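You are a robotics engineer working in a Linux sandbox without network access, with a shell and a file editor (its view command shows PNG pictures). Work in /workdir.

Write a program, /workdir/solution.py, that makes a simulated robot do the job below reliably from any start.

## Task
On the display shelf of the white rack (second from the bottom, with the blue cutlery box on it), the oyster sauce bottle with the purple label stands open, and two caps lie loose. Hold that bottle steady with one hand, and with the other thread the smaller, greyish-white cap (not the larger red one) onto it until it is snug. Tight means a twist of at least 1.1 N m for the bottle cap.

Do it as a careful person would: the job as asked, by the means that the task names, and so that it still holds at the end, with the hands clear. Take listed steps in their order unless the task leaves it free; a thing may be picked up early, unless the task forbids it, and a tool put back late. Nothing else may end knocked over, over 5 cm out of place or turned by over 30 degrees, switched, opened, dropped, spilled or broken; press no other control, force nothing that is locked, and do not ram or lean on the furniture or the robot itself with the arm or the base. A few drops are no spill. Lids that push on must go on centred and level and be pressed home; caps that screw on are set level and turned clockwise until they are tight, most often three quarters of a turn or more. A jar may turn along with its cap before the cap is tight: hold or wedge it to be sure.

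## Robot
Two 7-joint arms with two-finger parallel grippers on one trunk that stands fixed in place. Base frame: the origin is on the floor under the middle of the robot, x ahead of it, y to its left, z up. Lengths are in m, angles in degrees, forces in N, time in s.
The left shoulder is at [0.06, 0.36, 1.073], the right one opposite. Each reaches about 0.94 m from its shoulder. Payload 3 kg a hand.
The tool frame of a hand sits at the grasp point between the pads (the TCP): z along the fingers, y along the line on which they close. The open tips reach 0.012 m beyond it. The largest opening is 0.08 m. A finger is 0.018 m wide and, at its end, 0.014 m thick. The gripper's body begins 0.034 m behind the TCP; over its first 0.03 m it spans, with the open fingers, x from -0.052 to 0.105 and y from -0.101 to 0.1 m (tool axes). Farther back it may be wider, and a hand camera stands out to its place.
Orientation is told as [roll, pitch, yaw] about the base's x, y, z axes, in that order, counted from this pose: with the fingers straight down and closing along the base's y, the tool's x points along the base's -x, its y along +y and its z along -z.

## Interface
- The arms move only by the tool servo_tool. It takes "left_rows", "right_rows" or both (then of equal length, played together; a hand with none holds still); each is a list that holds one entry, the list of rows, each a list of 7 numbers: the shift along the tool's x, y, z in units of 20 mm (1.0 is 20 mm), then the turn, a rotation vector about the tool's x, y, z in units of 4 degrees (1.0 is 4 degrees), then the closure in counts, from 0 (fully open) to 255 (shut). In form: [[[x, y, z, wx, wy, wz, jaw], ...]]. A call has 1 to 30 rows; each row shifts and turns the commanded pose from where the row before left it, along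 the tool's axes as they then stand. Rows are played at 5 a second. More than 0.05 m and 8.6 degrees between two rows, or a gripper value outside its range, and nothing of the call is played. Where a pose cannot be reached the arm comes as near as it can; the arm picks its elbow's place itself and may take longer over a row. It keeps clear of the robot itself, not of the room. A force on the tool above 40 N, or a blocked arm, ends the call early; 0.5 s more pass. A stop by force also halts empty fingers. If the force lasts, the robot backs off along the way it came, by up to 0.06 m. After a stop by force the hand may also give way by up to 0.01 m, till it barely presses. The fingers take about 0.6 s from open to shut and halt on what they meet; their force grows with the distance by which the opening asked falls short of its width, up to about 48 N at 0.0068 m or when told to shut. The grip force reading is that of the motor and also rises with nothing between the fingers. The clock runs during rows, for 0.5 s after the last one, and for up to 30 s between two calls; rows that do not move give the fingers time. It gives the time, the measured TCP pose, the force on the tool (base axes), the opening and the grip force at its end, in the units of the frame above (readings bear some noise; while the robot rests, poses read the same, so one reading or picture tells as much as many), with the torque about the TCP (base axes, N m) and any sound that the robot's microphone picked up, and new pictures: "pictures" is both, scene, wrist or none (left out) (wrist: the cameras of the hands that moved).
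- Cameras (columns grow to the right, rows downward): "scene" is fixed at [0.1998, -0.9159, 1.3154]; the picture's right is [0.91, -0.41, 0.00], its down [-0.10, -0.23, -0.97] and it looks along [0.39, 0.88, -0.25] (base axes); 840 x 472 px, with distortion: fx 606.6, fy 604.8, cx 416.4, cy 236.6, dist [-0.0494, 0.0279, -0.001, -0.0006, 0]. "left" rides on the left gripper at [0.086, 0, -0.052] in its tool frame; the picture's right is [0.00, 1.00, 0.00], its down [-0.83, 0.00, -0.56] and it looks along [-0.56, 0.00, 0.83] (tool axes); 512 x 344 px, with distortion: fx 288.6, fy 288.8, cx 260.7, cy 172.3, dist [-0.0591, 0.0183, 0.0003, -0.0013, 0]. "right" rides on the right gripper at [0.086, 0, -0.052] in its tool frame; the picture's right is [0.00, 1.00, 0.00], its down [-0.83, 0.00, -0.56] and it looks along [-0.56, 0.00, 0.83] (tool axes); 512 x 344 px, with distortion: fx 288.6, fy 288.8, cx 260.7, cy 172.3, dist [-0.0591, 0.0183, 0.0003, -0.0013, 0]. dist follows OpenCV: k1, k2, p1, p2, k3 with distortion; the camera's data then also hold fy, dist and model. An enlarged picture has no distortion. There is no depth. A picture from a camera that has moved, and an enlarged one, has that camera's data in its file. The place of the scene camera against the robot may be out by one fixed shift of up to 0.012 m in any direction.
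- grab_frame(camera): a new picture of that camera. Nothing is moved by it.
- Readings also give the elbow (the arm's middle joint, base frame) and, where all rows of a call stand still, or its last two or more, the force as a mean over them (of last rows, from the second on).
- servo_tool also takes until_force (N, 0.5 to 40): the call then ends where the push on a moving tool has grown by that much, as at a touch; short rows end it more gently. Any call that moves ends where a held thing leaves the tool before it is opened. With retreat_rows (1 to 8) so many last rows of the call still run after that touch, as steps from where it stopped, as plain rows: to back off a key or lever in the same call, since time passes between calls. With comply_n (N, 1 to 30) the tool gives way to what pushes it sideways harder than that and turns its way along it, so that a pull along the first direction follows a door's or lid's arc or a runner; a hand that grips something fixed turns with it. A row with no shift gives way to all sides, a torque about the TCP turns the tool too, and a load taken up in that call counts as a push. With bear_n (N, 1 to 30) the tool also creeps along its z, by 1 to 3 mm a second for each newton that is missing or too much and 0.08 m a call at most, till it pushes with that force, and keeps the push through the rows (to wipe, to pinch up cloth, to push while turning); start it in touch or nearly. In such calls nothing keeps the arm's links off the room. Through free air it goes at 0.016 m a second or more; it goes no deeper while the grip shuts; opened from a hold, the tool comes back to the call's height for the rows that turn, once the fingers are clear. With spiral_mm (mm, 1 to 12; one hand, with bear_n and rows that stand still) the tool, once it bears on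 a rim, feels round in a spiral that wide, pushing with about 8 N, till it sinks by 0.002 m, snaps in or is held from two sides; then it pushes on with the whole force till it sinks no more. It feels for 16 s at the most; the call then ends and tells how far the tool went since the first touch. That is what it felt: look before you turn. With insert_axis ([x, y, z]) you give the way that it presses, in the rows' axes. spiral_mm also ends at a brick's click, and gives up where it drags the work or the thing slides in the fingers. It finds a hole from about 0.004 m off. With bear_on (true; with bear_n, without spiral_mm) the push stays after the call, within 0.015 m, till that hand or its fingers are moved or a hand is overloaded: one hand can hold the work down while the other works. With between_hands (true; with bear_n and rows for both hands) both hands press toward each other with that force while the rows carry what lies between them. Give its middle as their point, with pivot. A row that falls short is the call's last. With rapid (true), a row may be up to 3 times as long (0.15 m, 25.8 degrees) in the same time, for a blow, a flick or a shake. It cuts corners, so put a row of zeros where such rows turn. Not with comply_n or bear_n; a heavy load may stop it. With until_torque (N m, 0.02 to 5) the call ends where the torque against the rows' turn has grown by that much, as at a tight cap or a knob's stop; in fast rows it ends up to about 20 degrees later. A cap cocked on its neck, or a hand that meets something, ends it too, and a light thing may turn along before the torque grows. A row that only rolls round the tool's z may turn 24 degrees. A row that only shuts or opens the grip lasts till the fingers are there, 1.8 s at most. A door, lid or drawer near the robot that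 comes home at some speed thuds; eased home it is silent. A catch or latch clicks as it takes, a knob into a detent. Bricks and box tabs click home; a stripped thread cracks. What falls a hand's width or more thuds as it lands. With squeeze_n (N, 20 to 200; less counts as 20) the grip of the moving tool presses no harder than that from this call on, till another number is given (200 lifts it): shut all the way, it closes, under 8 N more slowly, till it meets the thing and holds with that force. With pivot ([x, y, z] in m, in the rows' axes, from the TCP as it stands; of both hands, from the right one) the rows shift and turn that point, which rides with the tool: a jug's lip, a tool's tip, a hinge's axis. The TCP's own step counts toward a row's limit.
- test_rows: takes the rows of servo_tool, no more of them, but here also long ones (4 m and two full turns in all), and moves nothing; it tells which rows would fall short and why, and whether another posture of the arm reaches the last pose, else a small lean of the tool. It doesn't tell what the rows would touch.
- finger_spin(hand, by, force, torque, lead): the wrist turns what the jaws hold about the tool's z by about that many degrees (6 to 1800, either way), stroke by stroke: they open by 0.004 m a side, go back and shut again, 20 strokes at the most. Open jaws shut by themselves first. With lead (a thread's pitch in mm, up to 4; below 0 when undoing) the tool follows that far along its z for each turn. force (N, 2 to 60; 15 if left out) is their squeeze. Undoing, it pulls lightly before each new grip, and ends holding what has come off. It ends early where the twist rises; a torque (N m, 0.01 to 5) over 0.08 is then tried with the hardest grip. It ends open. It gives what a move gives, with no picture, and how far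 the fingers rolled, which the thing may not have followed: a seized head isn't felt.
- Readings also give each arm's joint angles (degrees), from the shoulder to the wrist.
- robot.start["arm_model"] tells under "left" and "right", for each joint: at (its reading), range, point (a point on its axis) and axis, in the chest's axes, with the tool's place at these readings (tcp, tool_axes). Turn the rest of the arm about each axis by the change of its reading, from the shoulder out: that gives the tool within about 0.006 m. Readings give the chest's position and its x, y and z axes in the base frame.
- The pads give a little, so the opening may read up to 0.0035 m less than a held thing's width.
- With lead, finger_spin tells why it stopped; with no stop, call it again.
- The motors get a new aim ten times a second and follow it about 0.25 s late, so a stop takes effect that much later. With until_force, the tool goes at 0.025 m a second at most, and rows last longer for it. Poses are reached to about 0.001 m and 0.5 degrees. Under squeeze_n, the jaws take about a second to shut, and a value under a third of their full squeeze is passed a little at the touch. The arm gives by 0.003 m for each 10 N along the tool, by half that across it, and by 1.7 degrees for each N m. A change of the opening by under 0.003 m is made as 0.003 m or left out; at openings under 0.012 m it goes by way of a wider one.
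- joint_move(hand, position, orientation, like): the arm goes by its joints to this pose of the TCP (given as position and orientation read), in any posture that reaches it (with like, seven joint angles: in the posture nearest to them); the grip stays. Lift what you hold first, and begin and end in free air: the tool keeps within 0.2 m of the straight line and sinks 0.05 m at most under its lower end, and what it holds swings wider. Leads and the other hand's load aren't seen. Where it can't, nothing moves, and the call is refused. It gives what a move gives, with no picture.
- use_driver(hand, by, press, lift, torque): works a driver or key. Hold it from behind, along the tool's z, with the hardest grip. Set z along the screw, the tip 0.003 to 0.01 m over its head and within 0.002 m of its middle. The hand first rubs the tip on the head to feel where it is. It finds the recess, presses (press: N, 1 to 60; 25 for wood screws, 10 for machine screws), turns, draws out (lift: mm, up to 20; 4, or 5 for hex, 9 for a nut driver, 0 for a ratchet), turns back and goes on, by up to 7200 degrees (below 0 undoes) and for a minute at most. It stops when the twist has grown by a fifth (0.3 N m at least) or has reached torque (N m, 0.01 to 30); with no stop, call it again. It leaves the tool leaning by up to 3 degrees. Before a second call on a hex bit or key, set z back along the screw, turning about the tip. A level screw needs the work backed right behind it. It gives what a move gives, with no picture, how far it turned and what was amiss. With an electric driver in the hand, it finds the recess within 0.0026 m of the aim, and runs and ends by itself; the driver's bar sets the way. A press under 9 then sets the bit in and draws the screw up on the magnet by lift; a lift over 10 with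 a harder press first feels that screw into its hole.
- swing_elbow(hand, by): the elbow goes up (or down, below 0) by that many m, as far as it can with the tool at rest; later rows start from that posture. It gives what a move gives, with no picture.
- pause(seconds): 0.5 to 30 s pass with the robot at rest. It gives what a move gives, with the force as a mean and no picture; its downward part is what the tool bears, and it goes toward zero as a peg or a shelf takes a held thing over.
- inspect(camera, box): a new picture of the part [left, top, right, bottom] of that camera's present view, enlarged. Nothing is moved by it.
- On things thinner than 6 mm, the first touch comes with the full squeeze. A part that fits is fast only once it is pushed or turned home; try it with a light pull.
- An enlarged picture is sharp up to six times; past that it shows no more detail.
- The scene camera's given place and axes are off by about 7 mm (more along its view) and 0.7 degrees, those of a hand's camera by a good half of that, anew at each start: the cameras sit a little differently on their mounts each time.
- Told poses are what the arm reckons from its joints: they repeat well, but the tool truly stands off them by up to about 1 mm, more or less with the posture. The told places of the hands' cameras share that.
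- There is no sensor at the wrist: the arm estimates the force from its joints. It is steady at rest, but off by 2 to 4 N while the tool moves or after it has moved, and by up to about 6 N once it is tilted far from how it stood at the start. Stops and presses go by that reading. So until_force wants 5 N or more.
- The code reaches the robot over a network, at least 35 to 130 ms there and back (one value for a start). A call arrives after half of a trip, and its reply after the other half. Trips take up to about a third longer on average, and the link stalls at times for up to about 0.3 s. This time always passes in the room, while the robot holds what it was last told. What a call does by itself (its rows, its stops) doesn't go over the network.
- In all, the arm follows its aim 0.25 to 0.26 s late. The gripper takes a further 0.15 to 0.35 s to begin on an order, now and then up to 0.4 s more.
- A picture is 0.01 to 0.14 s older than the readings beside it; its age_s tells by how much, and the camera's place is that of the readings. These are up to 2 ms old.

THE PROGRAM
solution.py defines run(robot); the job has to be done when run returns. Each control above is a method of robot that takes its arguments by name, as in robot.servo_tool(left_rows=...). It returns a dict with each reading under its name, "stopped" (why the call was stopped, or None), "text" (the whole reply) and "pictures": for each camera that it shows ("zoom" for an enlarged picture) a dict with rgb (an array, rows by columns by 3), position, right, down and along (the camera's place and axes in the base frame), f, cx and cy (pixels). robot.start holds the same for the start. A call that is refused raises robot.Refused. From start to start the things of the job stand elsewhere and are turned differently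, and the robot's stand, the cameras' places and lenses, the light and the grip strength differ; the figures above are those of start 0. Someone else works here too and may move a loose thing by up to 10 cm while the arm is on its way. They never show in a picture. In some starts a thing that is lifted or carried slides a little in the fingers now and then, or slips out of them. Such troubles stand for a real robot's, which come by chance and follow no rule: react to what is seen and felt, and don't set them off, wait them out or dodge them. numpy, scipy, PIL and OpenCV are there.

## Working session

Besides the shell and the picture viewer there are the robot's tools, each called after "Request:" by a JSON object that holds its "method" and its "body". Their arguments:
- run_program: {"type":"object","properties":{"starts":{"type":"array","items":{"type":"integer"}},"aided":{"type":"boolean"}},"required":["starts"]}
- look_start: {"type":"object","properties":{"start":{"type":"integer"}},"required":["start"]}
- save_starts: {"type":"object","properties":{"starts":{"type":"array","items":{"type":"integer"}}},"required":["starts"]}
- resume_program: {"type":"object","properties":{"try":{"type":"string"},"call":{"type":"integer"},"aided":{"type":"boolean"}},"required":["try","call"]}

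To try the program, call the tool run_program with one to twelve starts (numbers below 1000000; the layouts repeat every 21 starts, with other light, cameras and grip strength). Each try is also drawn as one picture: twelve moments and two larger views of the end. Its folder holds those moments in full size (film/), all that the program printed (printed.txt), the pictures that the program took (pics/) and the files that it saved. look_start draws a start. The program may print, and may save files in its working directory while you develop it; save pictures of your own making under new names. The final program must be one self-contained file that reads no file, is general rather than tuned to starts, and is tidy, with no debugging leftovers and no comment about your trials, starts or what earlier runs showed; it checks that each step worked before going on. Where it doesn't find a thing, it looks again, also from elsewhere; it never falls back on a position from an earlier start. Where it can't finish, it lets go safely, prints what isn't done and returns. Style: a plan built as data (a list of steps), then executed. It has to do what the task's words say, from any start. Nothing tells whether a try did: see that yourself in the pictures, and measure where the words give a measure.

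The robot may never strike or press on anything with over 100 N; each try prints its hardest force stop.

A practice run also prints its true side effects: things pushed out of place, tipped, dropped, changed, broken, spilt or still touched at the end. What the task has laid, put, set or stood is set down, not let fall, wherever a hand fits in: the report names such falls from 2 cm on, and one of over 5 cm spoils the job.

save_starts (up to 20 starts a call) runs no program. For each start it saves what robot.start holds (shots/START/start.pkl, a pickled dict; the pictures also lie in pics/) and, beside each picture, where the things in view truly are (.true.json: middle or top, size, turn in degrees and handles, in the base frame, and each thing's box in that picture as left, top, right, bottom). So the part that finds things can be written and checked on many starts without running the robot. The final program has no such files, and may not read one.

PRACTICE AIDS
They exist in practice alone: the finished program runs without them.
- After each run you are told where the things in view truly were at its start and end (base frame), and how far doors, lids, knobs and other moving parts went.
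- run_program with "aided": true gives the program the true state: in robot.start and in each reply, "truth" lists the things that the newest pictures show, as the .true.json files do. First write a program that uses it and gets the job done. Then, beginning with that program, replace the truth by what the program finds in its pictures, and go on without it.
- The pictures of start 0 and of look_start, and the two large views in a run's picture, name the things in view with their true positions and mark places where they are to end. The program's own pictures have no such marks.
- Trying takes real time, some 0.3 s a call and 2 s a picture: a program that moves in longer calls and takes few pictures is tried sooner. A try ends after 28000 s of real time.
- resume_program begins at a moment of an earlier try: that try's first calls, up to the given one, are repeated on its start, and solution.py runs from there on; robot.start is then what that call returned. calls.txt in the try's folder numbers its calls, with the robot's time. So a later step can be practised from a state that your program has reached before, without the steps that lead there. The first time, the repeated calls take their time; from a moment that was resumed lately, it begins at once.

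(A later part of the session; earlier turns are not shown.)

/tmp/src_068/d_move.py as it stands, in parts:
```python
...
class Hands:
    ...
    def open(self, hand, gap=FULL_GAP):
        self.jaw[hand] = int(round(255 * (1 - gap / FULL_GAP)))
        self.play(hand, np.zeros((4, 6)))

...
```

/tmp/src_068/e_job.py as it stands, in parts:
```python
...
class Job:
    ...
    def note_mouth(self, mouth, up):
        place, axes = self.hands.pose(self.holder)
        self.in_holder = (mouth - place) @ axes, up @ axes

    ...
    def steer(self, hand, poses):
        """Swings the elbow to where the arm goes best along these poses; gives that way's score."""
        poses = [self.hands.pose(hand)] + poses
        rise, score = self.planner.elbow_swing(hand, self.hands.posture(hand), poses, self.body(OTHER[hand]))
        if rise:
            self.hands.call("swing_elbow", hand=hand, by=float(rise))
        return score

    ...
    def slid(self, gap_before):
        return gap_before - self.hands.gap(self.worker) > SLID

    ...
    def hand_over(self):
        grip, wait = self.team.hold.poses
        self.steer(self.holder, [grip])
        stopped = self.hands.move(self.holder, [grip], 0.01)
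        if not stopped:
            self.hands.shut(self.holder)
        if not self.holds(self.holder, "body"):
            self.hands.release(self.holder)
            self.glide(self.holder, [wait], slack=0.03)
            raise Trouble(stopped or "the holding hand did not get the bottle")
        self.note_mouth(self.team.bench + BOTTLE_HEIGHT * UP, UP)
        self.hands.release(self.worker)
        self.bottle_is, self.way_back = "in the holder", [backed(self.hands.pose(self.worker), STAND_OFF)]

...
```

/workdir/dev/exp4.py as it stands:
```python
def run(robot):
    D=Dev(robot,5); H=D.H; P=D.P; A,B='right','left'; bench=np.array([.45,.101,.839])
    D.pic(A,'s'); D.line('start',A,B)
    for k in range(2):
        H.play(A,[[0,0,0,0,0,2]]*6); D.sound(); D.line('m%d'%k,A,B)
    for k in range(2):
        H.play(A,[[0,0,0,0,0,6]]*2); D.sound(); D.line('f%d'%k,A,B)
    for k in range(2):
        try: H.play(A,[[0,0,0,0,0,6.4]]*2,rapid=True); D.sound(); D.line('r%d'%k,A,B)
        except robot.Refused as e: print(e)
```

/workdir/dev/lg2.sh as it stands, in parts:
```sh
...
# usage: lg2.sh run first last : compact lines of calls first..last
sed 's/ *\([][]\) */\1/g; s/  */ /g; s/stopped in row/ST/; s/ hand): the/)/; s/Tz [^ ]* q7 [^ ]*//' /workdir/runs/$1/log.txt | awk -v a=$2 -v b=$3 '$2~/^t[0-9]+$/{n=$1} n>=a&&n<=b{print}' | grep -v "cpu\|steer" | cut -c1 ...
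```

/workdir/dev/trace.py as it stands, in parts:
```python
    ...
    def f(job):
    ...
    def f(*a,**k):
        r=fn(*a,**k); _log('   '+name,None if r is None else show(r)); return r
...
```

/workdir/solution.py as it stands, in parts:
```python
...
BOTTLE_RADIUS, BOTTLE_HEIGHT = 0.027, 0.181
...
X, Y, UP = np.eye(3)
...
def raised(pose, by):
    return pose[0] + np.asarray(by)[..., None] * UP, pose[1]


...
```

```bash
cd /workdir; sed 's/ *\([][]\) */\1/g; s/  */ /g; s/Tz [^ ]* q7 [^ ]*//' runs/068_start204/log.txt | awk '$2~/^t[0-9]+$/{n=$1} n>=121&&n<=130{print}' | cut -c1-140; cat > dev/tw.py <<'EOF'
import re,sys
for R in sys.argv[1:]:
    T=open('/workdir/runs/%s/log.txt'%R).read(); L=T.split('== run the cap down')[-1].split('== let go')[0].split('\n'); out='';idle=0;last=0;st=None
    for l in L:
        m=re.search(r'gap ([\d.]+)/([\d.]+) g(\d+) .*Tz (\S+)/(\S+) q7 (-?\d+).*b \(\[.*?\], (-?[\d.]+), (\d+)\) c \(\[(.*?)\], (-?[\d.]+),',l)
        if m:
            st=m
            if 'squeeze_n' in l: idle=last; out+='\n  g%s b%s c%s z%s idle %.2f:'%(m[3],m[7][:-2],m[10][:-2],m[9].split(', ')[2],idle)
        elif l.startswith('   twist'):
            last=float(l.split()[1])
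            if st and int(st[3])>20: out+=' %.2f(%s/%s)'%(last-idle,st[7][:-2],st[10][:-2])
    print(R,out)
EOF
python3 dev/tw.py 066_start133 066_start229 068_start207 067_start230
```

```text
121 t200 servo l[0.4431 -0.2746 0.9806]gap 0.0324/0.0800 g45 F[1.2 -1.1 -4.2] sc 0.59 b ([0.442, -0.273, 0.907], -126.0, 1) c ([0.57, -0.07,
122 t203 servo l[0.3971 -0.2921 0.9801]gap 0.0324/0.0800 g45 F[1.2 -0.7 -4.6] sc 0.60 b ([0.397, -0.292, 0.906], -132.0, 1) c ([0.57, -0.07,
123 t205 servo l[0.3502 -0.3097 0.9812]gap 0.0313/0.0800 g44 F[2.4 -0.6 -5.2] sc 0.68 b ([0.35, -0.307, 0.893], -138.0, 1) c ([0.57, -0.07, 
124 t207 servo l[0.3023 -0.3195 1.0149]gap 0.0311/0.0800 g45 F[2.1 -1.3 -4.9] sc 0.72 b ([0.302, -0.317, 0.924], -139.0, 1) c None 
125 t208 servo l[0.3017 -0.3006 1.086]gap 0.0311/0.0800 g45 F[2. -1. -5.4] sc 0.96 b ([0.301, -0.298, 0.995], -132.0, 1) c None 
 cpu 0.7 rss 288 MB
== hold the bottle steady
126 t211 servo r[0.3005 -0.3026 0.9799]gap 0.0800/0.0311 g0 F[1.4 0.5 -1.8] sc 0.89 b ([0.301, -0.298, 0.995], -132.0, 1) c ([0.57, -0.07, 0
127 t214 servo r{'squeeze_n': 200}[0.301 -0.3029 0.9795]gap 0.0545/0.0311 g45 F[1.8 0.2 -1.7] sc 0.89 b ([0.3, -0.298, 0.995], -131.0, 1) c 
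128 t215 servo l[0.3013 -0.3008 1.086]gap 0.0311/0.0545 g45 F[1.1 -0.7 -2.7] sc 0.96 b ([0.3, -0.298, 0.995], -131.0, 1) c ([0.57, -0.07, 0.
129 t216 servo l[0.3014 -0.3009 1.086]gap 0.0340/0.0545 g0 F[1.4 -1.4 -1.1] sc 0.96 b ([0.3, -0.298, 0.995], -131.0, 1) c ([0.57, -0.07, 0.8
130 t218 servo l[0.3014 -0.3009 1.086]gap 0.0391/0.0545 g0 F[1.4 -1.4 -1.1] sc 0.96 b ([0.3, -0.298, 0.995], -131.0, 1) c ([0.57, -0.07, 0.8
066_start133 
  g49 b-158 c-139 z1.014 idle 0.18: 0.54(-159/-142) 0.60(-160/-146) 0.82(-162/-150) 0.85(-162/-152) 0.79(-162/-152) 0.70(-162/-152) 0.91(-163/-155) 1.09(-163/-158) 1.20(-163/-161) 0.28(-166/-166) 0.79(-168/-169) 1.09(-170/-172) 1.11(-174/-175)
  g50 b-171 c-172 z1.015 idle 0.17: 0.74(-173/-174) 0.62(-173/-174) 0.69(-173/-174) 0.94(-173/-175) 0.99(-173/-175) 0.94(-173/-175) 1.01(-173/-175) 0.65(-173/-174) 0.58(-173/-174) 0.53(-173/-174) 0.97(-173/-175) 1.19(-174/-176) 1.00(-175/-177)
  g49 b-173 c-174 z1.015 idle 0.08: 0.95(-175/-176) 0.89(-175/-176) 0.86(-174/-176) 0.76(-174/-176) 1.03(-175/-176) 1.19(-175/-177) 1.04(-175/-176) 1.04(-175/-176) 0.81(-175/-176) 0.63(-174/-175) 0.76(-175/-176) 1.27(-175/-177) 1.21(-175/-177)
  g49 b-173 c-174 z1.015 idle 0.18: 0.89(-175/-176) 0.64(-174/-176) 0.62(-174/-176) 0.59(-174/-176) 0.98(-175/-176) 0.91(-175/-177) 0.79(-175/-176) 0.72(-175/-176) 0.69(-175/-176) 0.53(-174/-175) 0.71(-175/-176) 1.13(-175/-177) 0.98(-175/-177)
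  g49 b-173 c-174 z1.015 idle 0.19: 0.78(-175/-176) 0.70(-174/-176) 0.58(-174/-176) 0.49(-174/-176) 0.72(-175/-176) 0.98(-175/-177) 0.93(-175/-176) 0.90(-175/-176) 0.65(-175/-176) 0.40(-174/-175) 0.74(-175/-176) 1.14(-175/-177) 0.95(-175/-177)
  g49 b-173 c-174 z1.015 idle 0.23: 0.81(-175/-176) 0.83(-174/-176) 0.74(-174/-176) 0.51(-174/-176) 0.85(-175/-176) 1.02(-175/-177) 0.88(-175/-176) 0.70(-175/-176) 0.50(-175/-176) 0.38(-174/-175) 0.72(-175/-176) 1.11(-175/-177) 0.89(-175/-177)
066_start229 
  g42 b163 c-63 z1.092 idle 0.37: 0.60(161/-66) 0.75(161/-70) 0.82(161/-72) 0.63(161/-71) 0.60(161/-71) 0.68(161/-72) 0.89(161/-75) 0.99(161/-78) 0.96(160/-82) 0.90(161/-83) 0.67(161/-83) 0.53(161/-83) 0.62(161/-82)
  g42 b163 c-80 z1.092 idle 0.17: 0.84(161/-82) 1.03(161/-83) 1.01(161/-83) 0.85(161/-83) 0.75(161/-82) 0.65(161/-82) 0.75(161/-82) 1.16(161/-83) 1.20(161/-83) 0.90(161/-83) 0.85(161/-82) 0.91(161/-82) 0.76(161/-82)
  g42 b163 c-80 z1.092 idle 0.21: 0.77(161/-82) 1.07(161/-83) 1.18(160/-83) 0.88(161/-83) 0.77(161/-82) 0.62(161/-82) 0.78(161/-82) 0.95(161/-83) 0.99(161/-83) 0.84(161/-83) 0.82(161/-83) 0.60(161/-82) 0.52(161/-82)
  g42 b163 c-80 z1.091 idle 0.17: 0.95(161/-82) 1.15(161/-83) 1.18(161/-83) 1.04(161/-83) 0.87(161/-82) 0.71(161/-82) 0.75(161/-82) 1.15(161/-83) 1.10(161/-83) 0.91(161/-83) 0.72(161/-82) 0.80(161/-82) 0.64(161/-82)
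  g42 b163 c-80 z1.091 idle 0.21: 0.75(161/-82) 1.16(161/-83) 1.06(161/-83) 1.01(161/-83) 0.79(161/-82) 0.63(161/-82) 0.68(161/-82) 0.97(161/-83) 1.17(161/-83) 1.03(161/-83) 0.79(161/-82) 0.81(161/-82) 0.61(161/-82)
  g42 b163 c-80 z1.091 idle 0.30: 0.75(161/-82) 1.17(160/-83) 1.34(160/-84) 1.02(161/-83) 0.90(161/-83) 0.76(161/-82) 0.82(161/-83) 1.13(160/-83) 1.05(161/-83) 0.93(161/-83) 0.86(161/-83) 0.84(161/-83) 0.71(161/-82)
068_start207 
  g44 b-80 c-104 z1.013 idle 0.38: 0.68(-81/-107) 0.93(-81/-111) 0.84(-83/-115) 0.71(-87/-119) 0.74(-91/-123) 0.98(-92/-126) 0.77(-95/-130) 1.12(-97/-134) 1.22(-98/-137) 1.21(-98/-141) 1.24(-99/-144) 1.02(-101/-146) 0.90(-101/-145)
  g44 b-98 c-142 z1.014 idle 0.41: 0.65(-100/-144) 0.54(-100/-144) 1.06(-100/-145) 1.24(-101/-146) 1.02(-101/-145) 0.79(-100/-145) 0.76(-100/-145) 0.64(-100/-144) 1.01(-101/-145) 1.06(-101/-146) 0.81(-101/-145) 1.07(-101/-146) 0.92(-101/-145)
067_start230 
  g37 b-30 c9 z1.016 idle 0.28: 0.61(-31/7) 0.61(-33/3) 0.77(-34/-1) 0.88(-34/-2) 0.83(-34/-2) 0.80(-34/-1) 0.71(-34/-1) 0.88(-34/-3) 1.00(-35/-6) 0.99(-35/-10) 0.71(-40/-15) 1.00(-42/-18) 0.94(-43/-20)
  g37 b-41 c-18 z1.017 idle 0.12: 0.89(-43/-20) 0.82(-42/-20) 0.71(-42/-19) 1.01(-43/-20) 1.18(-45/-22) 1.46(-47/-24)
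```

```bash
cd /workdir/dev; ls -t | tr '\n' ' '; grep -l "finger_spin\|rapid" *.py; grep -l "finger_spin" ../runs/*/calls.txt | tr '\n' ' '
```

```text
tw.py t68.py t66.py t67.py t65.py t64.py t63.py t62.py t61.py t60.py peek.py exp16.py t55.py t49.py t54.py t53.py m.png t52.py t51.py exp15.py lastpics.py exp14.py t50.py t48.py t47.py t46.py t45.py t44.py t43.py exp13.py t42.py t41.py t40.py t39.py lg2.sh exp11.py t38.py t37.py t36.py trace.py exp12.py t35.py t34.py t33.py t32.py t31.py t30.py t28.py t27.py t25.py tclut.py draw.py t26.py t24.py known.py mkds.py t23.py heights.py t22.py t21.py t18.py t20.py t19.py t13.py tplan.py moved.py t16.py t17.py t15.py t14.py t12.py pp.sh ns9.py ns8.py sing.py cmpq.py held4.py held3.py held2.py held.py hops.py S_follow.py ns7.py exp10.py ns6.py ns5.py ns4.py slide.py ns3.py ovb.py exp9.py troute.py exp8.py exp7.py tw2.py lg.sh t11.py rp.py mk.sh t8.py t9.py t10.py exp_common.py exp6.py t7.py t6.py t5.py t4.py t3.py t2.py t1.py sv.py exp5.py tsee.py exp4.py exp3.py ov.py exp2.py exp1.py ns2.py tdeep.py load.py sph.py ortho_p.py ns.py m.py kin.py layouts.json ortho.png ortho.py racks.py wrist_14.png wrist_7.png wrist_0.png mont2.py scene_20.png scene_16.png scene_12.png scene_8.png scene_4.png scene_0.png mont.py exp14.py
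exp4.py
../runs/010_start5/calls.txt 
```

```bash
cd /workdir/dev; cat exp14.py; echo -------; cat exp15.py | head -60; echo ------; grep -n "finger_spin" -B3 -A8 exp4.py | head -60; grep -l "exp14\|rapid" ../runs/*/solution.py | tr '\n' ' '
```

```text
def run(robot):
    H=Hands(robot); W=[h for h in OTHER if H.gap(h)<0.045][0]; K=OTHER[W]; H.jaw={'left':255,'right':255}
    def rel():
        r=H.call('grab_frame',camera=W); t=[x for x in r['truth'] if x['centre'][2]<1.15]
        r=H.call('grab_frame',camera='scene'); t+=[x for x in r['truth'] if x['centre'][2]<1.15]
        c=[x for x in t if x['name']=='bottle cap' and x['centre'][2]>.95]; b=[x for x in t if x['name']=='oyster sauce bottle']
        return b and c and (wrap(c[0]['yaw']-b[0]['yaw']),b[0]['yaw'],b[0]['tilt'])
    home=H.pose(W); print('start',rel())
    for name,rows,opts in [('12x4',[[0]*5+[3]]*4,{}),('24x2',[[0]*5+[6]]*2,{}),('24x2',[[0]*5+[5.9]]*2,{}),('rapid',[[0]*5+[6.4]]*2,dict(rapid=True)),('slow',[[0]*5+[.4]]*30,{})]:
        H.release(W,0.05); H.move(W,[(home[0],home[1]@turn(2,-52))],0.005); H.shut(W)
        s=H.play(W,rows+[[0]*6]*2,**opts)
        print(name,s,H.torque(W)[2],H.torque(K)[2],H.gap(W),H.gap(K),rel())
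    H.release(W,0.05); print(rel())
-------

def run(robot):
    s=robot.start
    print({k:s[k] for k in s if k.startswith(('left_p','left_o','left_j','left_c','right_j','clock','stopped'))})
    print(s['text'][:300])
------
../runs/013_start5/solution.py ../runs/046_start147/solution.py 
```

```bash
cd /workdir; cat runs/046_start147/printed.txt; cat runs/010_start5/printed.txt | tail -20 | cut -c1-400; grep -n "finger_spin" runs/010_start5/solution.py | head; tail -5 runs/010_start5/calls.txt
```

```text
start (115.0, 6.0, 1)
12x4 None 0.85 -0.84 0.0377 0.0512 (115.0, 6.0, 1)
24x2 None 0.9 -0.83 0.0377 0.0512 (115.0, 6.0, 1)
24x2 None 0.94 -1.01 0.0377 0.0512 (115.0, 6.0, 1)
rapid None 0.64 -0.65 0.0376 0.0512 (114.0, 7.0, 1)
slow None 0.82 -0.73 0.0376 0.0512 (114.0, 7.0, 1)
(115.0, 8.0, 1)
turn0 [0.4502 0.1024 1.0215] [-0.4, -0.1, 96.1] gap 0.0375 grip 17.8 F [-0.2 -0.4 -1.5] T [-0.11, 0.34, 0.05] stopped in row 3 (right hand): the torque grew by the amount asked; the commanded pose is now the measured one 
   >> right joints allow a turn about the tool's z of: [160.0, -190.0] | stopped in row 3 (right hand): the torque grew by the amount asked; the commanded pose is now the measured one
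   B [0.4509 0.1037 0.8965] [74.9, -89.6, -158.2] gap 0.052 grip 44.6 F [-1.3  0.7 -1.2] T [-0.33, -0.24, -0.02] stopped in row 3 (right hand): the torque grew by the amount asked; the commanded pose is now the measured one 
  [turn0] t=79 bottle ([0.45, 0.1, 0.927], 87.0, 1) cap ([0.45, 0.099, 1.015], -10.0, 1)
turn1 [0.4507 0.1018 1.0198] [-0.2, -0.7, 56.2] gap 0.0375 grip 17.7 F [3.6 0.2 5.6] T [-0.32, 0.25, 0.01] None 
   >> right joints allow a turn about the tool's z of: [120.0, -230.0]
   B [0.4499 0.1035 0.8952] [78.2, -89.3, -161.5] gap 0.052 grip 44.4 F [-4.4  1.2 -4.9] T [-0.23, -0.37, -0.02] None 
  [turn1] t=80 bottle ([0.449, 0.101, 0.925], 87.0, 1) cap ([0.449, 0.1, 1.013], -50.0, 1)
turn2 [0.4519 0.1019 1.0189] [-0.2, -0.6, 16.7] gap 0.0375 grip 17.3 F [ 4.4 -1.7  6.3] T [-0.35, 0.09, 0.09] None 
   >> right joints allow a turn about the tool's z of: [80.0, -270.0]
   B [0.4496 0.1044 0.8951] [80.5, -89.5, -164.0] gap 0.052 grip 44.2 F [-5.7  4.  -4.1] T [-0.15, -0.22, -0.27] None 
  [turn2] t=82 bottle ([0.449, 0.101, 0.925], 87.0, 0) cap ([0.449, 0.102, 1.012], -90.0, 0)
turn3 [0.4515 0.1011 1.019 ] [0.0, -0.7, 8.8] gap 0.0373 grip 16.6 F [ 2.1  0.2 -0.9] T [-0.05, 0.31, -0.43] stopped in row 3 (right hand): the torque grew by the amount asked; the commanded pose is now the measured one 
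   >> right joints allow a turn about the tool's z of: [70.0, -280.0] | stopped in row 3 (right hand): the torque grew by the amount asked; the commanded pose is now the measured one
   B [0.4494 0.1038 0.8947] [86.9, -89.2, -170.2] gap 0.052 grip 44.1 F [-1.8  0.6 -1.3] T [-0.19, -0.06, 0.17] stopped in row 3 (right hand): the torque grew by the amount asked; the commanded pose is now the measured one 
  [turn3] t=83 bottle ([0.449, 0.101, 0.925], 87.0, 1) cap ([0.448, 0.101, 1.012], -94.0, 1)
spin [0.4533 0.0971 1.0162] [-0.4, 0.8, 126.4] gap 0.0 grip 34.9 F [1.5 2.2 0.4] T [-0.38, 0.21, 0.02] the grip shut on nothing 
   >> fingers rolled: 104.0 | strokes: 2 | stopped: the grip shut on nothing
   B [0.4491 0.1039 0.8942] [78.5, -89.3, -162.6] gap 0.0513 grip 41.2 F [-3.   1.3 -1.9] T [-0.35, -0.11, -0.06] the grip shut on nothing 
  [spin] t=113 bottle ([0.447, 0.107, 0.926], 87.0, 13) cap ([0.443, 0.126, 1.011], -100.0, 13)
731:    H.call('finger_spin',hand=A,by=720,force=20,torque=1.3,lead=3); st('spin')
70 83.2 s grab_frame
71 113.1 s finger_spin
72 113.2 s grab_frame
73 113.2 s grab_frame
74 113.3 s inspect
```

```bash
cd /workdir && python3 - <<'EOF'
E='src/e_job.py'
s=open(E).read()
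def sub(old,new):
    global s
    assert s.count(old)==1,old
    s=s.replace(old,new)
sub('''        grip, wait = self.team.hold.poses
        self.steer(self.holder, [grip])
''','''        sag = 0.01 * self.slid(self.firm_gap)
        grip, wait = [raised(pose, -sag) for pose in self.team.hold.poses]
        self.steer(self.holder, [grip])
''')
sub("self.note_mouth(self.team.bench + BOTTLE_HEIGHT * UP, UP)","self.note_mouth(self.team.bench + (BOTTLE_HEIGHT - sag) * UP, UP)")
open(E,'w').write(s)
EOF
dev/mk.sh; python3 -m pyflakes solution.py 2>&1 | head; awk 'length>125' solution.py | wc -l; grep -n "truth\|open(\|pickle\|start [0-9]" solution.py; sed -n '/def lift_bottle/,/def hover/p' solution.py
```

```text
python3.13: No module named pyflakes
0
1143:    def open(self, hand, gap=FULL_GAP):
1151:            self.open(hand, np.clip(width, 0, gap))
1328:            self.hands.open(self.worker)
    def lift_bottle(self, grip):
        self.grip_top()
        self.glide(self.worker, [raised(grip, LIFT)], 0.005)

    def set_bottle_down(self):
        pose = self.hands.pose(self.worker)
        self.hands.move(self.worker, [raised(pose, SHELF_Z + NECK_GRIP - 0.012 - pose[0][2])], 0.002, until_force=8)
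        self.hands.release(self.worker)

    def retake_bottle(self):
        """Stands the bottle down, looks where it is and takes it anew."""
        self.set_bottle_down()
        place, axes = self.hands.pose(self.worker)
        self.glide(self.worker, [backed((place, axes), 0.06)], 0.01, slack=0.03)
        foot = find_bottle([self.look(self.worker)], self.rack, self.capped(), FAINT)
        if foot is None or np.linalg.norm((foot - place)[:2]) > 0.06:
            raise Trouble("the bottle slipped from the fingers")
        grip = self.top_grip(neck_pose(foot, axes))
        self.glide(self.worker, [backed(grip, 0.04), grip], 0.01)
        self.lift_bottle(grip)

    def top_grip(self, pose):
        return raised(pose, CAPPED_GRIP * self.capped())

    def slid(self, gap_before):
        return gap_before - self.hands.gap(self.worker) > SLID

    def carry_through(self, poses, step, slack):
        """Takes the bottle through these poses; tells whether it got there or was stopped by sliding."""
        before = self.hands.gap(self.worker)
        try:
            self.glide(self.worker, poses, step, slack)
        except Trouble:
            self.hands.settle()
            if not self.slid(before):
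                raise
            return False
        return True

    def carry(self, outward):
        """Carries the bottle to the bench or back, slowly and in short stages while it is near the shelf.

        If it slides in the fingers, it is stood down well within the shelf's edge and taken anew,
        unless it is past the edge on its way to the holder.
        """
        poses = [self.top_grip(pose) for pose in self.team.carry.poses[1:]]
        stages = poses[:1] + sweep(poses, 0.05, 15)
        places = np.array([place for place, _ in stages])
        depths = self.rack.local(places)[:, 0]

        def nearest():
            return np.linalg.norm(places - self.hands.pose(self.worker)[0], axis=-1).argmin()

        at = nearest()
        for _ in range(len(stages) + 24):
            ahead = range(at + 1, len(stages)) if outward else range(at - 1, -1, -1)
            if not ahead:
                return
            if not self.slid(self.firm_gap) or (outward and depths[at] < OVER_EDGE and self.holds_top()):
                near = depths[[at, ahead[0]]].max() > NEAR_SHELF
                leg = ahead[:1 if near else 2]
                self.check_way([stages[k] for k in ahead])
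                step, slack = 0.005 if near else 0.02, 0.006 if leg == ahead else 0.015
                at = leg[-1] if self.carry_through([stages[k] for k in leg], step, slack) else nearest()
                continue
            safe = max((k for k in range(at + 1) if depths[k] > WELL_ON_SHELF), default=0)
            if safe < at and self.holds_top():
                rise = SKIM if depths[at] > -BOTTLE_RADIUS / 2 else LIFT
                self.carry_through([raised(pose, rise) for pose in stages[safe:at + 1][::-1]], 0.01, 0.015)
            self.retake_bottle()
            at = nearest()
        raise Trouble("the bottle keeps sliding in the fingers")

    def bring_bottle(self):
        self.lift_bottle(self.team.carry.poses[0])
        self.home = self.foot if self.home is None else self.home
        self.carry(outward=True)
        if not self.holds_top():
            raise Trouble("the bottle slipped from the fingers")

    def hand_over(self):
        sag = 0.01 * self.slid(self.firm_gap)
        grip, wait = [raised(pose, -sag) for pose in self.team.hold.poses]
        self.steer(self.holder, [grip])
        stopped = self.hands.move(self.holder, [grip], 0.01)
        if not stopped:
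            self.hands.shut(self.holder)
        if not self.holds(self.holder, "body"):
            self.hands.release(self.holder)
            self.glide(self.holder, [wait], slack=0.03)
            raise Trouble(stopped or "the holding hand did not get the bottle")
        self.note_mouth(self.team.bench + (BOTTLE_HEIGHT - sag) * UP, UP)
        self.hands.release(self.worker)
        self.bottle_is, self.way_back = "in the holder", [backed(self.hands.pose(self.worker), STAND_OFF)]

    def hover(self, height):
```

Request:
{"method": "run_program", "body": {"starts": [235,236,237,238,239,240,241,242]}}

```text
start 235: the program ran to its end; ended at 401 s after 264 calls; force stops 0; side effects: none; picture: runs/069_start235/film.png
truly, at the start (base frame, m): oyster sauce bottle middle [0.696, -0.163, 0.89], turned -74.0 degrees; magnetic price tag middle [0.597, 0.132, 1.215], turned -90.0 degrees; magnetic price tag middle [0.597, 0.014, 1.215], turned -90.0 degrees; magnetic price tag middle [0.597, 0.25, 1.215], turned -90.0 degrees; oyster sauce bottle middle [0.683, -0.221, 1.326], turned -89.0 degrees; dark soy sauce bottle middle [0.688, 0.134, 1.357], turned -89.0 degrees; rice vinegar bottle middle [0.684, 0.01, 1.357], turned -77.0 degrees; oyster sauce bottle middle [0.686, -0.108, 1.326], turned -100.0 degrees; sugar jar middle [0.798, -0.338, 1.283], turned -90.0 degrees; light soy sauce bottle middle [0.685, 0.246, 1.357], turned -77.0 degrees; oyster sauce bottle middle [0.795, -0.104, 1.326], turned -90.0 degrees; dark soy sauce bottle middle [0.795, 0.129, 1.357], turned -92.0 degrees; rice vinegar bottle middle [0.792, 0.01, 1.357], turned -87.0 degrees; jar lid middle [0.758, -0.449, 0.932], turned -104.0 degrees; jar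 lid middle [0.75, -0.376, 0.888], turned -92.0 degrees; jar lid middle [0.67, -0.25, 0.81], turned -90.0 degrees
truly, at the end (base frame, m): oyster sauce bottle middle [0.695, -0.163, 0.89], turned -75.0 degrees; bottle cap middle [0.695, -0.163, 0.977], turned 3.0 degrees; magnetic price tag middle [0.597, -0.232, 0.762], turned -90.0 degrees; jar lid middle [0.67, -0.25, 0.81], turned -90.0 degrees; magnetic price tag middle [0.597, 0.052, 0.772], turned -90.0 degrees; light soy sauce bottle middle [0.833, -0.184, 0.831], turned 150.0 degrees; jar lid middle [0.75, -0.376, 0.888], turned -92.0 degrees; magnetic price tag middle [0.597, 0.25, 1.215], turned -90.0 degrees; display cutlery box lid middle [0.786, 0.275, 0.868], turned to -0.0 degrees (shut 0.0, open 110.0); magnetic price tag middle [0.597, 0.132, 1.215], turned -90.0 degrees; cutlery box middle [0.786, 0.276, 0.831], turned -86.0 degrees; sugar jar middle [0.75, -0.376, 0.847], turned -92.0 degrees; bottle cap middle [0.889, -0.086, 0.831], turned 150.0 degrees; jar lid middle [0.758, -0.449, 0.932], turned -104.0 degrees; msg seasoning jar middle [0.758, -0.449, 0.871], turned -104.0 degrees; rice vinegar bottle middle [0.684, 0.01, 1.357], turned -77.0 degrees
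truly, parts that move: display cutlery box lid turns from 0 (shut) to 110 (open) degrees: -0 at the start, -0 to -0 on the way, -0 at the end
The cap took a twist of 1.23 N m.
The cap is tight and the bottle stands in its place.

start 236: the program ran to its end; ended at 405 s after 258 calls; force stops 0; side effects: none; picture: runs/069_start236/film.png
truly, at the start (base frame, m): oyster sauce bottle middle [0.859, -0.056, 0.89], turned 44.0 degrees; magnetic price tag middle [0.647, -0.254, 1.215], turned -90.0 degrees; magnetic price tag middle [0.647, 0.15, 1.215], turned -90.0 degrees; oyster sauce bottle middle [0.733, -0.321, 1.326], turned -89.0 degrees; sugar jar middle [0.738, -0.441, 1.283], turned -88.0 degrees; light soy sauce bottle middle [0.735, 0.146, 1.357], turned -77.0 degrees; jar lid middle [0.738, -0.441, 1.324], turned -88.0 degrees; dark soy sauce bottle middle [0.738, 0.034, 1.357], turned -89.0 degrees; msg seasoning jar middle [0.733, -0.558, 1.307], turned -85.0 degrees; light soy sauce bottle middle [0.846, 0.153, 1.357], turned -93.0 degrees; jar lid middle [0.72, -0.35, 0.81], turned -90.0 degrees; jar lid middle [0.733, -0.558, 1.368], turned -85.0 degrees; dark soy sauce bottle middle [0.845, 0.029, 1.357], turned -92.0 degrees; magnetic price tag middle [0.647, -0.332, 0.762], turned -90.0 degrees; jar lid middle [0.8, -0.476, 0.888], turned -92.0 degrees; msg seasoning jar middle [0.842, -0.56, 1.307], turned -91.0 degrees
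truly, at the end (base frame, m): oyster sauce bottle middle [0.868, -0.065, 0.89], turned 42.0 degrees; jar lid middle [0.72, -0.35, 0.81], turned -90.0 degrees; magnetic price tag middle [0.647, -0.332, 0.762], turned -90.0 degrees; jar lid middle [0.8, -0.476, 0.888], turned -92.0 degrees; sugar jar middle [0.8, -0.476, 0.847], turned -92.0 degrees; light soy sauce bottle middle [0.883, -0.284, 0.831], turned 150.0 degrees; magnetic price tag middle [0.647, -0.048, 0.772], turned -90.0 degrees; magnetic price tag middle [0.647, 0.15, 1.215], turned -90.0 degrees; display cutlery box lid middle [0.836, 0.175, 0.868], turned to -0.0 degrees (shut 0.0, open 110.0); cutlery box middle [0.836, 0.176, 0.831], turned -86.0 degrees; magnetic price tag middle [0.647, 0.032, 1.215], turned -90.0 degrees; oyster sauce bottle middle [0.736, -0.208, 1.326], turned -100.0 degrees
truly, parts that move: display cutlery box lid turns from 0 (shut) to 110 (open) degrees: -0 at the start, -0 to -0 on the way, -0 at the end
The cap took a twist of 1.26 N m.
The cap is tight and the bottle stands in its place.

start 237: the program ran to its end; ended at 532 s after 342 calls; force stops 0; side effects: none; picture: runs/069_start237/film.png
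truly, at the start (base frame, m): oyster sauce bottle middle [0.516, 0.001, 0.89], turned 158.0 degrees; magnetic price tag middle [0.447, 0.232, 1.215], turned -90.0 degrees; magnetic price tag middle [0.447, -0.054, 1.215], turned -90.0 degrees; magnetic price tag middle [0.447, 0.114, 1.215], turned -90.0 degrees; magnetic price tag middle [0.447, 0.35, 1.215], turned -90.0 degrees; magnetic price tag middle [0.447, -0.24, 1.215], turned -90.0 degrees; dark soy sauce bottle middle [0.538, 0.235, 1.357], turned -89.0 degrees; rice vinegar bottle middle [0.534, 0.11, 1.357], turned -77.0 degrees; light soy sauce bottle middle [0.535, 0.346, 1.357], turned -77.0 degrees; sugar jar middle [0.539, -0.241, 1.283], turned -88.0 degrees; magnetic price tag middle [0.447, -0.358, 1.215], turned -90.0 degrees; dark soy sauce bottle middle [0.645, 0.229, 1.357], turned -92.0 degrees; rice vinegar bottle middle [0.642, 0.111, 1.357], turned -87.0 degrees; msg seasoning jar middle [0.533, -0.358, 1.307], turned -85.0 degrees; light soy sauce bottle middle [0.646, 0.353, 1.357], turned -93.0 degrees; jar lid middle [0.52, -0.15, 0.81], turned -90.0 degrees
truly, at the end (base frame, m): oyster sauce bottle middle [0.517, 0.004, 0.89], turned 137.0 degrees; bottle cap middle [0.517, 0.004, 0.977], turned -45.0 degrees; magnetic price tag middle [0.447, -0.132, 0.762], turned -90.0 degrees; jar lid middle [0.52, -0.15, 0.81], turned -90.0 degrees; magnetic price tag middle [0.447, 0.152, 0.772], turned -90.0 degrees; jar lid middle [0.6, -0.276, 0.888], turned -92.0 degrees; sugar jar middle [0.6, -0.276, 0.847], turned -92.0 degrees; magnetic price tag middle [0.447, -0.054, 1.215], turned -90.0 degrees; jar lid middle [0.608, -0.349, 0.932], turned -104.0 degrees; msg seasoning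 jar middle [0.608, -0.349, 0.871], turned -104.0 degrees; magnetic price tag middle [0.447, 0.114, 1.215], turned -90.0 degrees; bamboo salt jar middle [0.611, -0.414, 0.854], turned -104.0 degrees; magnetic price tag middle [0.447, -0.24, 1.215], turned -90.0 degrees; magnetic price tag middle [0.447, -0.358, 1.215], turned -90.0 degrees; magnetic price tag middle [0.447, 0.232, 1.215], turned -90.0 degrees; light soy sauce bottle middle [0.683, -0.084, 0.831], turned 150.0 degrees
truly, parts that move: display cutlery box lid turns from 0 (shut) to 110 (open) degrees: -0 at the start, -0 to -0 on the way, -0 at the end; display carton flap turns from 0 (shut) to 170 (open) degrees: -0 at the start, -0 to -0 on the way, -0 at the end
The cap took a twist of 1.19 N m.
The cap is tight and the bottle stands in its place.

start 238: the program ran to its end; ended at 378 s after 252 calls; force stops 0; side effects: none; picture: runs/069_start238/film.png
truly, at the start (base frame, m): oyster sauce bottle middle [0.784, -0.048, 0.89], turned -159.0 degrees; light soy sauce bottle middle [0.785, 0.096, 1.357], turned -77.0 degrees; rice vinegar bottle middle [0.784, -0.14, 1.357], turned -77.0 degrees; magnetic price tag middle [0.697, -0.382, 0.762], turned -90.0 degrees; jar lid middle [0.77, -0.4, 0.81], turned -90.0 degrees
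truly, at the end (base frame, m): oyster sauce bottle middle [0.781, -0.045, 0.89], turned -167.0 degrees; bottle cap middle [0.781, -0.045, 0.977], turned -133.0 degrees; magnetic price tag middle [0.697, -0.098, 0.772], turned -90.0 degrees; display cutlery box lid middle [0.886, 0.126, 0.868], turned to -0.0 degrees (shut 0.0, open 110.0); cutlery box middle [0.886, 0.126, 0.831], turned -85.0 degrees; light soy sauce bottle middle [0.785, 0.096, 1.357], turned -77.0 degrees; rice vinegar bottle middle [0.784, -0.14, 1.357], turned -77.0 degrees; magnetic price tag middle [0.697, -0.382, 0.762], turned -90.0 degrees; jar lid middle [0.77, -0.4, 0.81], turned -90.0 degrees
truly, parts that move: display cutlery box lid turns from 0 (shut) to 110 (open) degrees: -0 at the start, -0 to -0 on the way, -0 at the end
The cap took a twist of 1.39 N m.
The cap is tight and the bottle stands in its place.

start 239: the program ran to its end; ended at 443 s after 294 calls; force stops 0; side effects: none; picture: runs/069_start239/film.png
truly, at the start (base frame, m): oyster sauce bottle middle [0.954, 0.135, 0.89], turned -125.0 degrees; magnetic price tag middle [0.597, 0.3, 1.215], turned -90.0 degrees; magnetic price tag middle [0.597, 0.182, 1.215], turned -90.0 degrees; magnetic price tag middle [0.597, -0.104, 1.215], turned -90.0 degrees; magnetic price tag middle [0.597, 0.064, 1.215], turned -90.0 degrees; magnetic price tag middle [0.597, -0.29, 1.215], turned -90.0 degrees; light soy sauce bottle middle [0.685, 0.296, 1.357], turned -77.0 degrees; oyster sauce bottle middle [0.686, -0.058, 1.326], turned -100.0 degrees; dark soy sauce bottle middle [0.688, 0.185, 1.357], turned -89.0 degrees; oyster sauce bottle middle [0.683, -0.171, 1.326], turned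 -89.0 degrees; rice vinegar bottle middle [0.684, 0.06, 1.357], turned -77.0 degrees; magnetic price tag middle [0.597, -0.408, 1.215], turned -90.0 degrees; rice vinegar bottle middle [0.792, 0.061, 1.357], turned -87.0 degrees; display cutlery box lid middle [0.786, 0.326, 0.868], turned to -0.0 degrees (shut 0.0, open 110.0); magnetic price tag middle [0.597, 0.102, 0.772], turned -90.0 degrees; jar lid middle [0.67, -0.2, 0.81], turned -90.0 degrees
truly, at the end (base frame, m): oyster sauce bottle middle [0.96, 0.135, 0.89], turned -126.0 degrees; magnetic price tag middle [0.597, -0.104, 1.215], turned -90.0 degrees; magnetic price tag middle [0.597, 0.064, 1.215], turned -90.0 degrees; magnetic price tag middle [0.597, -0.29, 1.215], turned -90.0 degrees; magnetic price tag middle [0.597, 0.102, 0.772], turned -90.0 degrees; jar lid middle [0.758, -0.399, 0.932], turned -104.0 degrees; magnetic price tag middle [0.597, 0.182, 1.215], turned -90.0 degrees; oyster sauce bottle middle [0.686, -0.058, 1.326], turned -100.0 degrees; oyster sauce bottle middle [0.683, -0.171, 1.326], turned -89.0 degrees; light soy sauce bottle middle [0.833, -0.134, 0.831], turned 150.0 degrees; magnetic price tag middle [0.597, -0.408, 1.215], turned -90.0 degrees; rice vinegar bottle middle [0.684, 0.06, 1.357], turned -77.0 degrees
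truly, parts that move: display cutlery box lid turns from 0 (shut) to 110 (open) degrees: -0 at the start, -0 to -0 on the way, -0 at the end
The cap took a twist of 1.37 N m.
The cap is tight and the bottle stands in its place.

start 240: the program ran to its end; ended at 563 s after 359 calls; force stops 0; side effects: none; picture: runs/069_start240/film.png
truly, at the start (base frame, m): oyster sauce bottle middle [0.868, -0.533, 0.89], turned 93.0 degrees; magnetic price tag middle [0.359, -0.556, 1.215], turned -135.0 degrees; magnetic price tag middle [0.49, -0.425, 1.215], turned -135.0 degrees; magnetic price tag middle [0.609, -0.306, 1.215], turned -135.0 degrees; magnetic price tag middle [0.692, -0.223, 1.215], turned -135.0 degrees; magnetic price tag middle [0.275, -0.64, 1.215], turned -135.0 degrees; oyster sauce bottle middle [0.504, -0.533, 1.326], turned -134.0 degrees; sugar jar middle [0.423, -0.622, 1.283], turned -133.0 degrees; magnetic price tag middle [0.776, -0.139, 1.215], turned -135.0 degrees; jar lid middle [0.423, -0.622, 1.324], turned -133.0 degrees; oyster sauce bottle middle [0.586, -0.455, 1.326], turned -145.0 degrees; msg seasoning jar middle [0.336, -0.7, 1.307], turned -130.0 degrees; rice vinegar bottle middle [0.668, -0.37, 1.357], turned -122.0 degrees; dark soy sauce bottle middle [0.758, -0.285, 1.357], turned -134.0 degrees; magnetic price tag middle [0.192, -0.723, 1.215], turned -135.0 degrees; light soy sauce bottle middle [0.836, -0.204, 1.357], turned -122.0 degrees
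truly, at the end (base frame, m): oyster sauce bottle middle [0.868, -0.529, 0.89], turned 94.0 degrees; magnetic price tag middle [0.776, -0.139, 1.215], turned -135.0 degrees; magnetic price tag middle [0.692, -0.223, 1.215], turned -135.0 degrees; magnetic price tag middle [0.609, -0.306, 1.215], turned -135.0 degrees; light soy sauce bottle middle [0.836, -0.204, 1.357], turned -122.0 degrees; dark soy sauce bottle middle [0.758, -0.285, 1.357], turned -134.0 degrees; magnetic price tag middle [0.636, -0.279, 0.772], turned -135.0 degrees; rice vinegar bottle middle [0.668, -0.37, 1.357], turned -122.0 degrees
truly, parts that move: display cutlery box lid turns from 0 (shut) to 110 (open) degrees: -0 at the start, -0 to -0 on the way, -0 at the end; display carton flap turns from 0 (shut) to 170 (open) degrees: -0 at the start, -0 to -0 on the way, -0 at the end
The cap took a twist of 1.29 N m.
The cap is tight and the bottle stands in its place.

start 241: the program ran to its end; ended at 550 s after 362 calls; force stops 0; side effects: none; picture: runs/069_start241/film.png
truly, at the start (base frame, m): oyster sauce bottle middle [0.819, 0.035, 0.89], turned -105.0 degrees; magnetic price tag middle [0.497, 0.2, 1.215], turned -90.0 degrees; magnetic price tag middle [0.497, -0.204, 1.215], turned -90.0 degrees; dark soy sauce bottle middle [0.588, 0.085, 1.357], turned -89.0 degrees; oyster sauce bottle middle [0.586, -0.158, 1.326], turned -100.0 degrees; oyster sauce bottle middle [0.583, -0.271, 1.326], turned -89.0 degrees; magnetic price tag middle [0.497, -0.39, 1.215], turned -90.0 degrees; rice vinegar bottle middle [0.584, -0.04, 1.357], turned -77.0 degrees; light soy sauce bottle middle [0.696, 0.203, 1.357], turned -93.0 degrees;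 dark soy sauce bottle middle [0.695, 0.079, 1.357], turned -92.0 degrees; sugar jar middle [0.589, -0.391, 1.283], turned -88.0 degrees; oyster sauce bottle middle [0.695, -0.154, 1.326], turned -90.0 degrees; rice vinegar bottle middle [0.692, -0.039, 1.357], turned -87.0 degrees; jar lid middle [0.57, -0.3, 0.81], turned -90.0 degrees; magnetic price tag middle [0.497, 0.002, 0.772], turned -90.0 degrees; display cutlery box lid middle [0.686, 0.226, 0.868], turned to -0.0 degrees (shut 0.0, open 110.0)
truly, at the end (base frame, m): oyster sauce bottle middle [0.817, 0.039, 0.89], turned -124.0 degrees; magnetic price tag middle [0.497, 0.082, 1.215], turned -90.0 degrees; magnetic price tag middle [0.497, 0.2, 1.215], turned -90.0 degrees; magnetic price tag middle [0.497, 0.002, 0.772], turned -90.0 degrees; magnetic price tag middle [0.497, -0.036, 1.215], turned -90.0 degrees; display cutlery box lid middle [0.686, 0.226, 0.868], turned to -0.0 degrees (shut 0.0, open 110.0); cutlery box middle [0.686, 0.226, 0.831], turned -85.0 degrees; magnetic price tag middle [0.497, -0.204, 1.215], turned -90.0 degrees; dark soy sauce bottle middle [0.588, 0.085, 1.357], turned -89.0 degrees; light soy sauce bottle middle [0.585, 0.196, 1.357], turned -77.0 degrees; rice vinegar bottle middle [0.584, -0.04, 1.357], turned -77.0 degrees
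truly, parts that move: display cutlery box lid turns from 0 (shut) to 110 (open) degrees: -0 at the start, -0 to -0 on the way, -0 at the end; display carton flap turns from 0 (shut) to 170 (open) degrees: -0 at the start, -0 to -0 on the way, -0 at the end
The cap took a twist of 1.32 N m.
The cap is tight and the bottle stands in its place.

start 242: the program ran to its end; ended at 542 s after 366 calls; force stops 0; side effects: none; picture: runs/069_start242/film.png
truly, at the start (base frame, m): oyster sauce bottle middle [0.858, 0.086, 0.89], turned 126.0 degrees; magnetic price tag middle [0.697, -0.204, 1.215], turned -90.0 degrees; magnetic price tag middle [0.697, -0.39, 1.215], turned -90.0 degrees; oyster sauce bottle middle [0.783, -0.271, 1.326], turned -89.0 degrees; oyster sauce bottle middle [0.786, -0.158, 1.326], turned -100.0 degrees; sugar jar middle [0.788, -0.391, 1.283], turned -88.0 degrees; magnetic price tag middle [0.697, -0.508, 1.215], turned -90.0 degrees; rice vinegar bottle middle [0.784, -0.04, 1.357], turned -77.0 degrees; oyster sauce bottle middle [0.895, -0.154, 1.326], turned -90.0 degrees; jar lid middle [0.77, -0.3, 0.81], turned -90.0 degrees; sugar jar middle [0.898, -0.388, 1.283], turned -90.0 degrees; magnetic price tag middle [0.697, -0.282, 0.762], turned -90.0 degrees; dark soy sauce bottle middle [0.788, 0.084, 1.357], turned -89.0 degrees; rice vinegar bottle middle [0.892, -0.04, 1.357], turned -87.0 degrees; jar lid middle [0.85, -0.426, 0.888], turned -92.0 degrees; magnetic price tag middle [0.697, 0.002, 0.772], turned -90.0 degrees
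truly, at the end (base frame, m): oyster sauce bottle middle [0.86, 0.086, 0.89], turned 116.0 degrees; magnetic price tag middle [0.697, -0.204, 1.215], turned -90.0 degrees; magnetic price tag middle [0.697, 0.002, 0.772], turned -90.0 degrees; magnetic price tag middle [0.697, -0.036, 1.215], turned -90.0 degrees; magnetic price tag middle [0.697, -0.39, 1.215], turned -90.0 degrees; light soy sauce bottle middle [0.933, -0.234, 0.831], turned 150.0 degrees; bottle cap middle [0.86, 0.086, 0.977], turned -30.0 degrees; magnetic price tag middle [0.697, 0.082, 1.215], turned -90.0 degrees; oyster sauce bottle middle [0.786, -0.158, 1.326], turned -100.0 degrees; oyster sauce bottle middle [0.783, -0.271, 1.326], turned -89.0 degrees; magnetic price tag middle [0.697, 0.2, 1.215], turned -90.0 degrees; bottle cap middle [0.989, -0.136, 0.831], turned 150.0 degrees; sugar jar middle [0.788, -0.391, 1.283], turned -88.0 degrees; magnetic price tag middle [0.697, -0.508, 1.215], turned -90.0 degrees; rice vinegar bottle middle [0.784, -0.04, 1.357], turned -77.0 degrees; oyster sauce bottle middle [0.895, -0.154, 1.326], turned -90.0 degrees
truly, parts that move: display cutlery box lid turns from 0 (shut) to 110 (open) degrees: -0 at the start, -0 to -0 on the way, -0 at the end
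The cap took a twist of 1.31 N m.
The cap is tight and the bottle stands in its place.
```

```bash
cd /workdir && cmp solution.py runs/069_start235/solution.py && echo same; wc -l solution.py; cat dev/lastpics.py; ls runs | tail -12
```

```text
same
1822 solution.py
import sys,glob,os
from PIL import Image,ImageDraw,ImageOps
runs=[r for g in sys.argv[1:] for r in sorted(glob.glob('/workdir/runs/'+g))]
W=Image.new('RGB',(5*256,((len(runs)+4)//5)*280))
for i,r in enumerate(runs):
    f=sorted(glob.glob(r+'/pics/*.png'))[-1]
    im=ImageOps.autocontrast(Image.open(f).convert('RGB').crop((132,0,388,280)),preserve_tone=True)
    ImageDraw.Draw(im).text((3,3),r.split('start')[-1],fill='yellow'); W.paste(im,((i%5)*256,(i//5)*280))
W.save('/workdir/dev/m.png')
068_start204
068_start207
068_start208
068_start224
069_start235
069_start236
069_start237
069_start238
069_start239
069_start240
069_start241
069_start242
```

```bash
cd /workdir && python3 dev/lastpics.py '069_*' && ls runs/069_start236 runs/069_start236/film && cat runs/069_start236/printed.txt
```

```text
runs/069_start236:
calls.txt
film
film.png
pics
printed.txt
solution.py

runs/069_start236/film:
00_0s.png
01_22s.png
02_40s.png
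03_88s.png
04_105s.png
05_135s.png
06_159s.png
07_199s.png
08_234s.png
09_290s.png
10_341s.png
11_405s.png
The cap took a twist of 1.26 N m.
The cap is tight and the bottle stands in its place.
```

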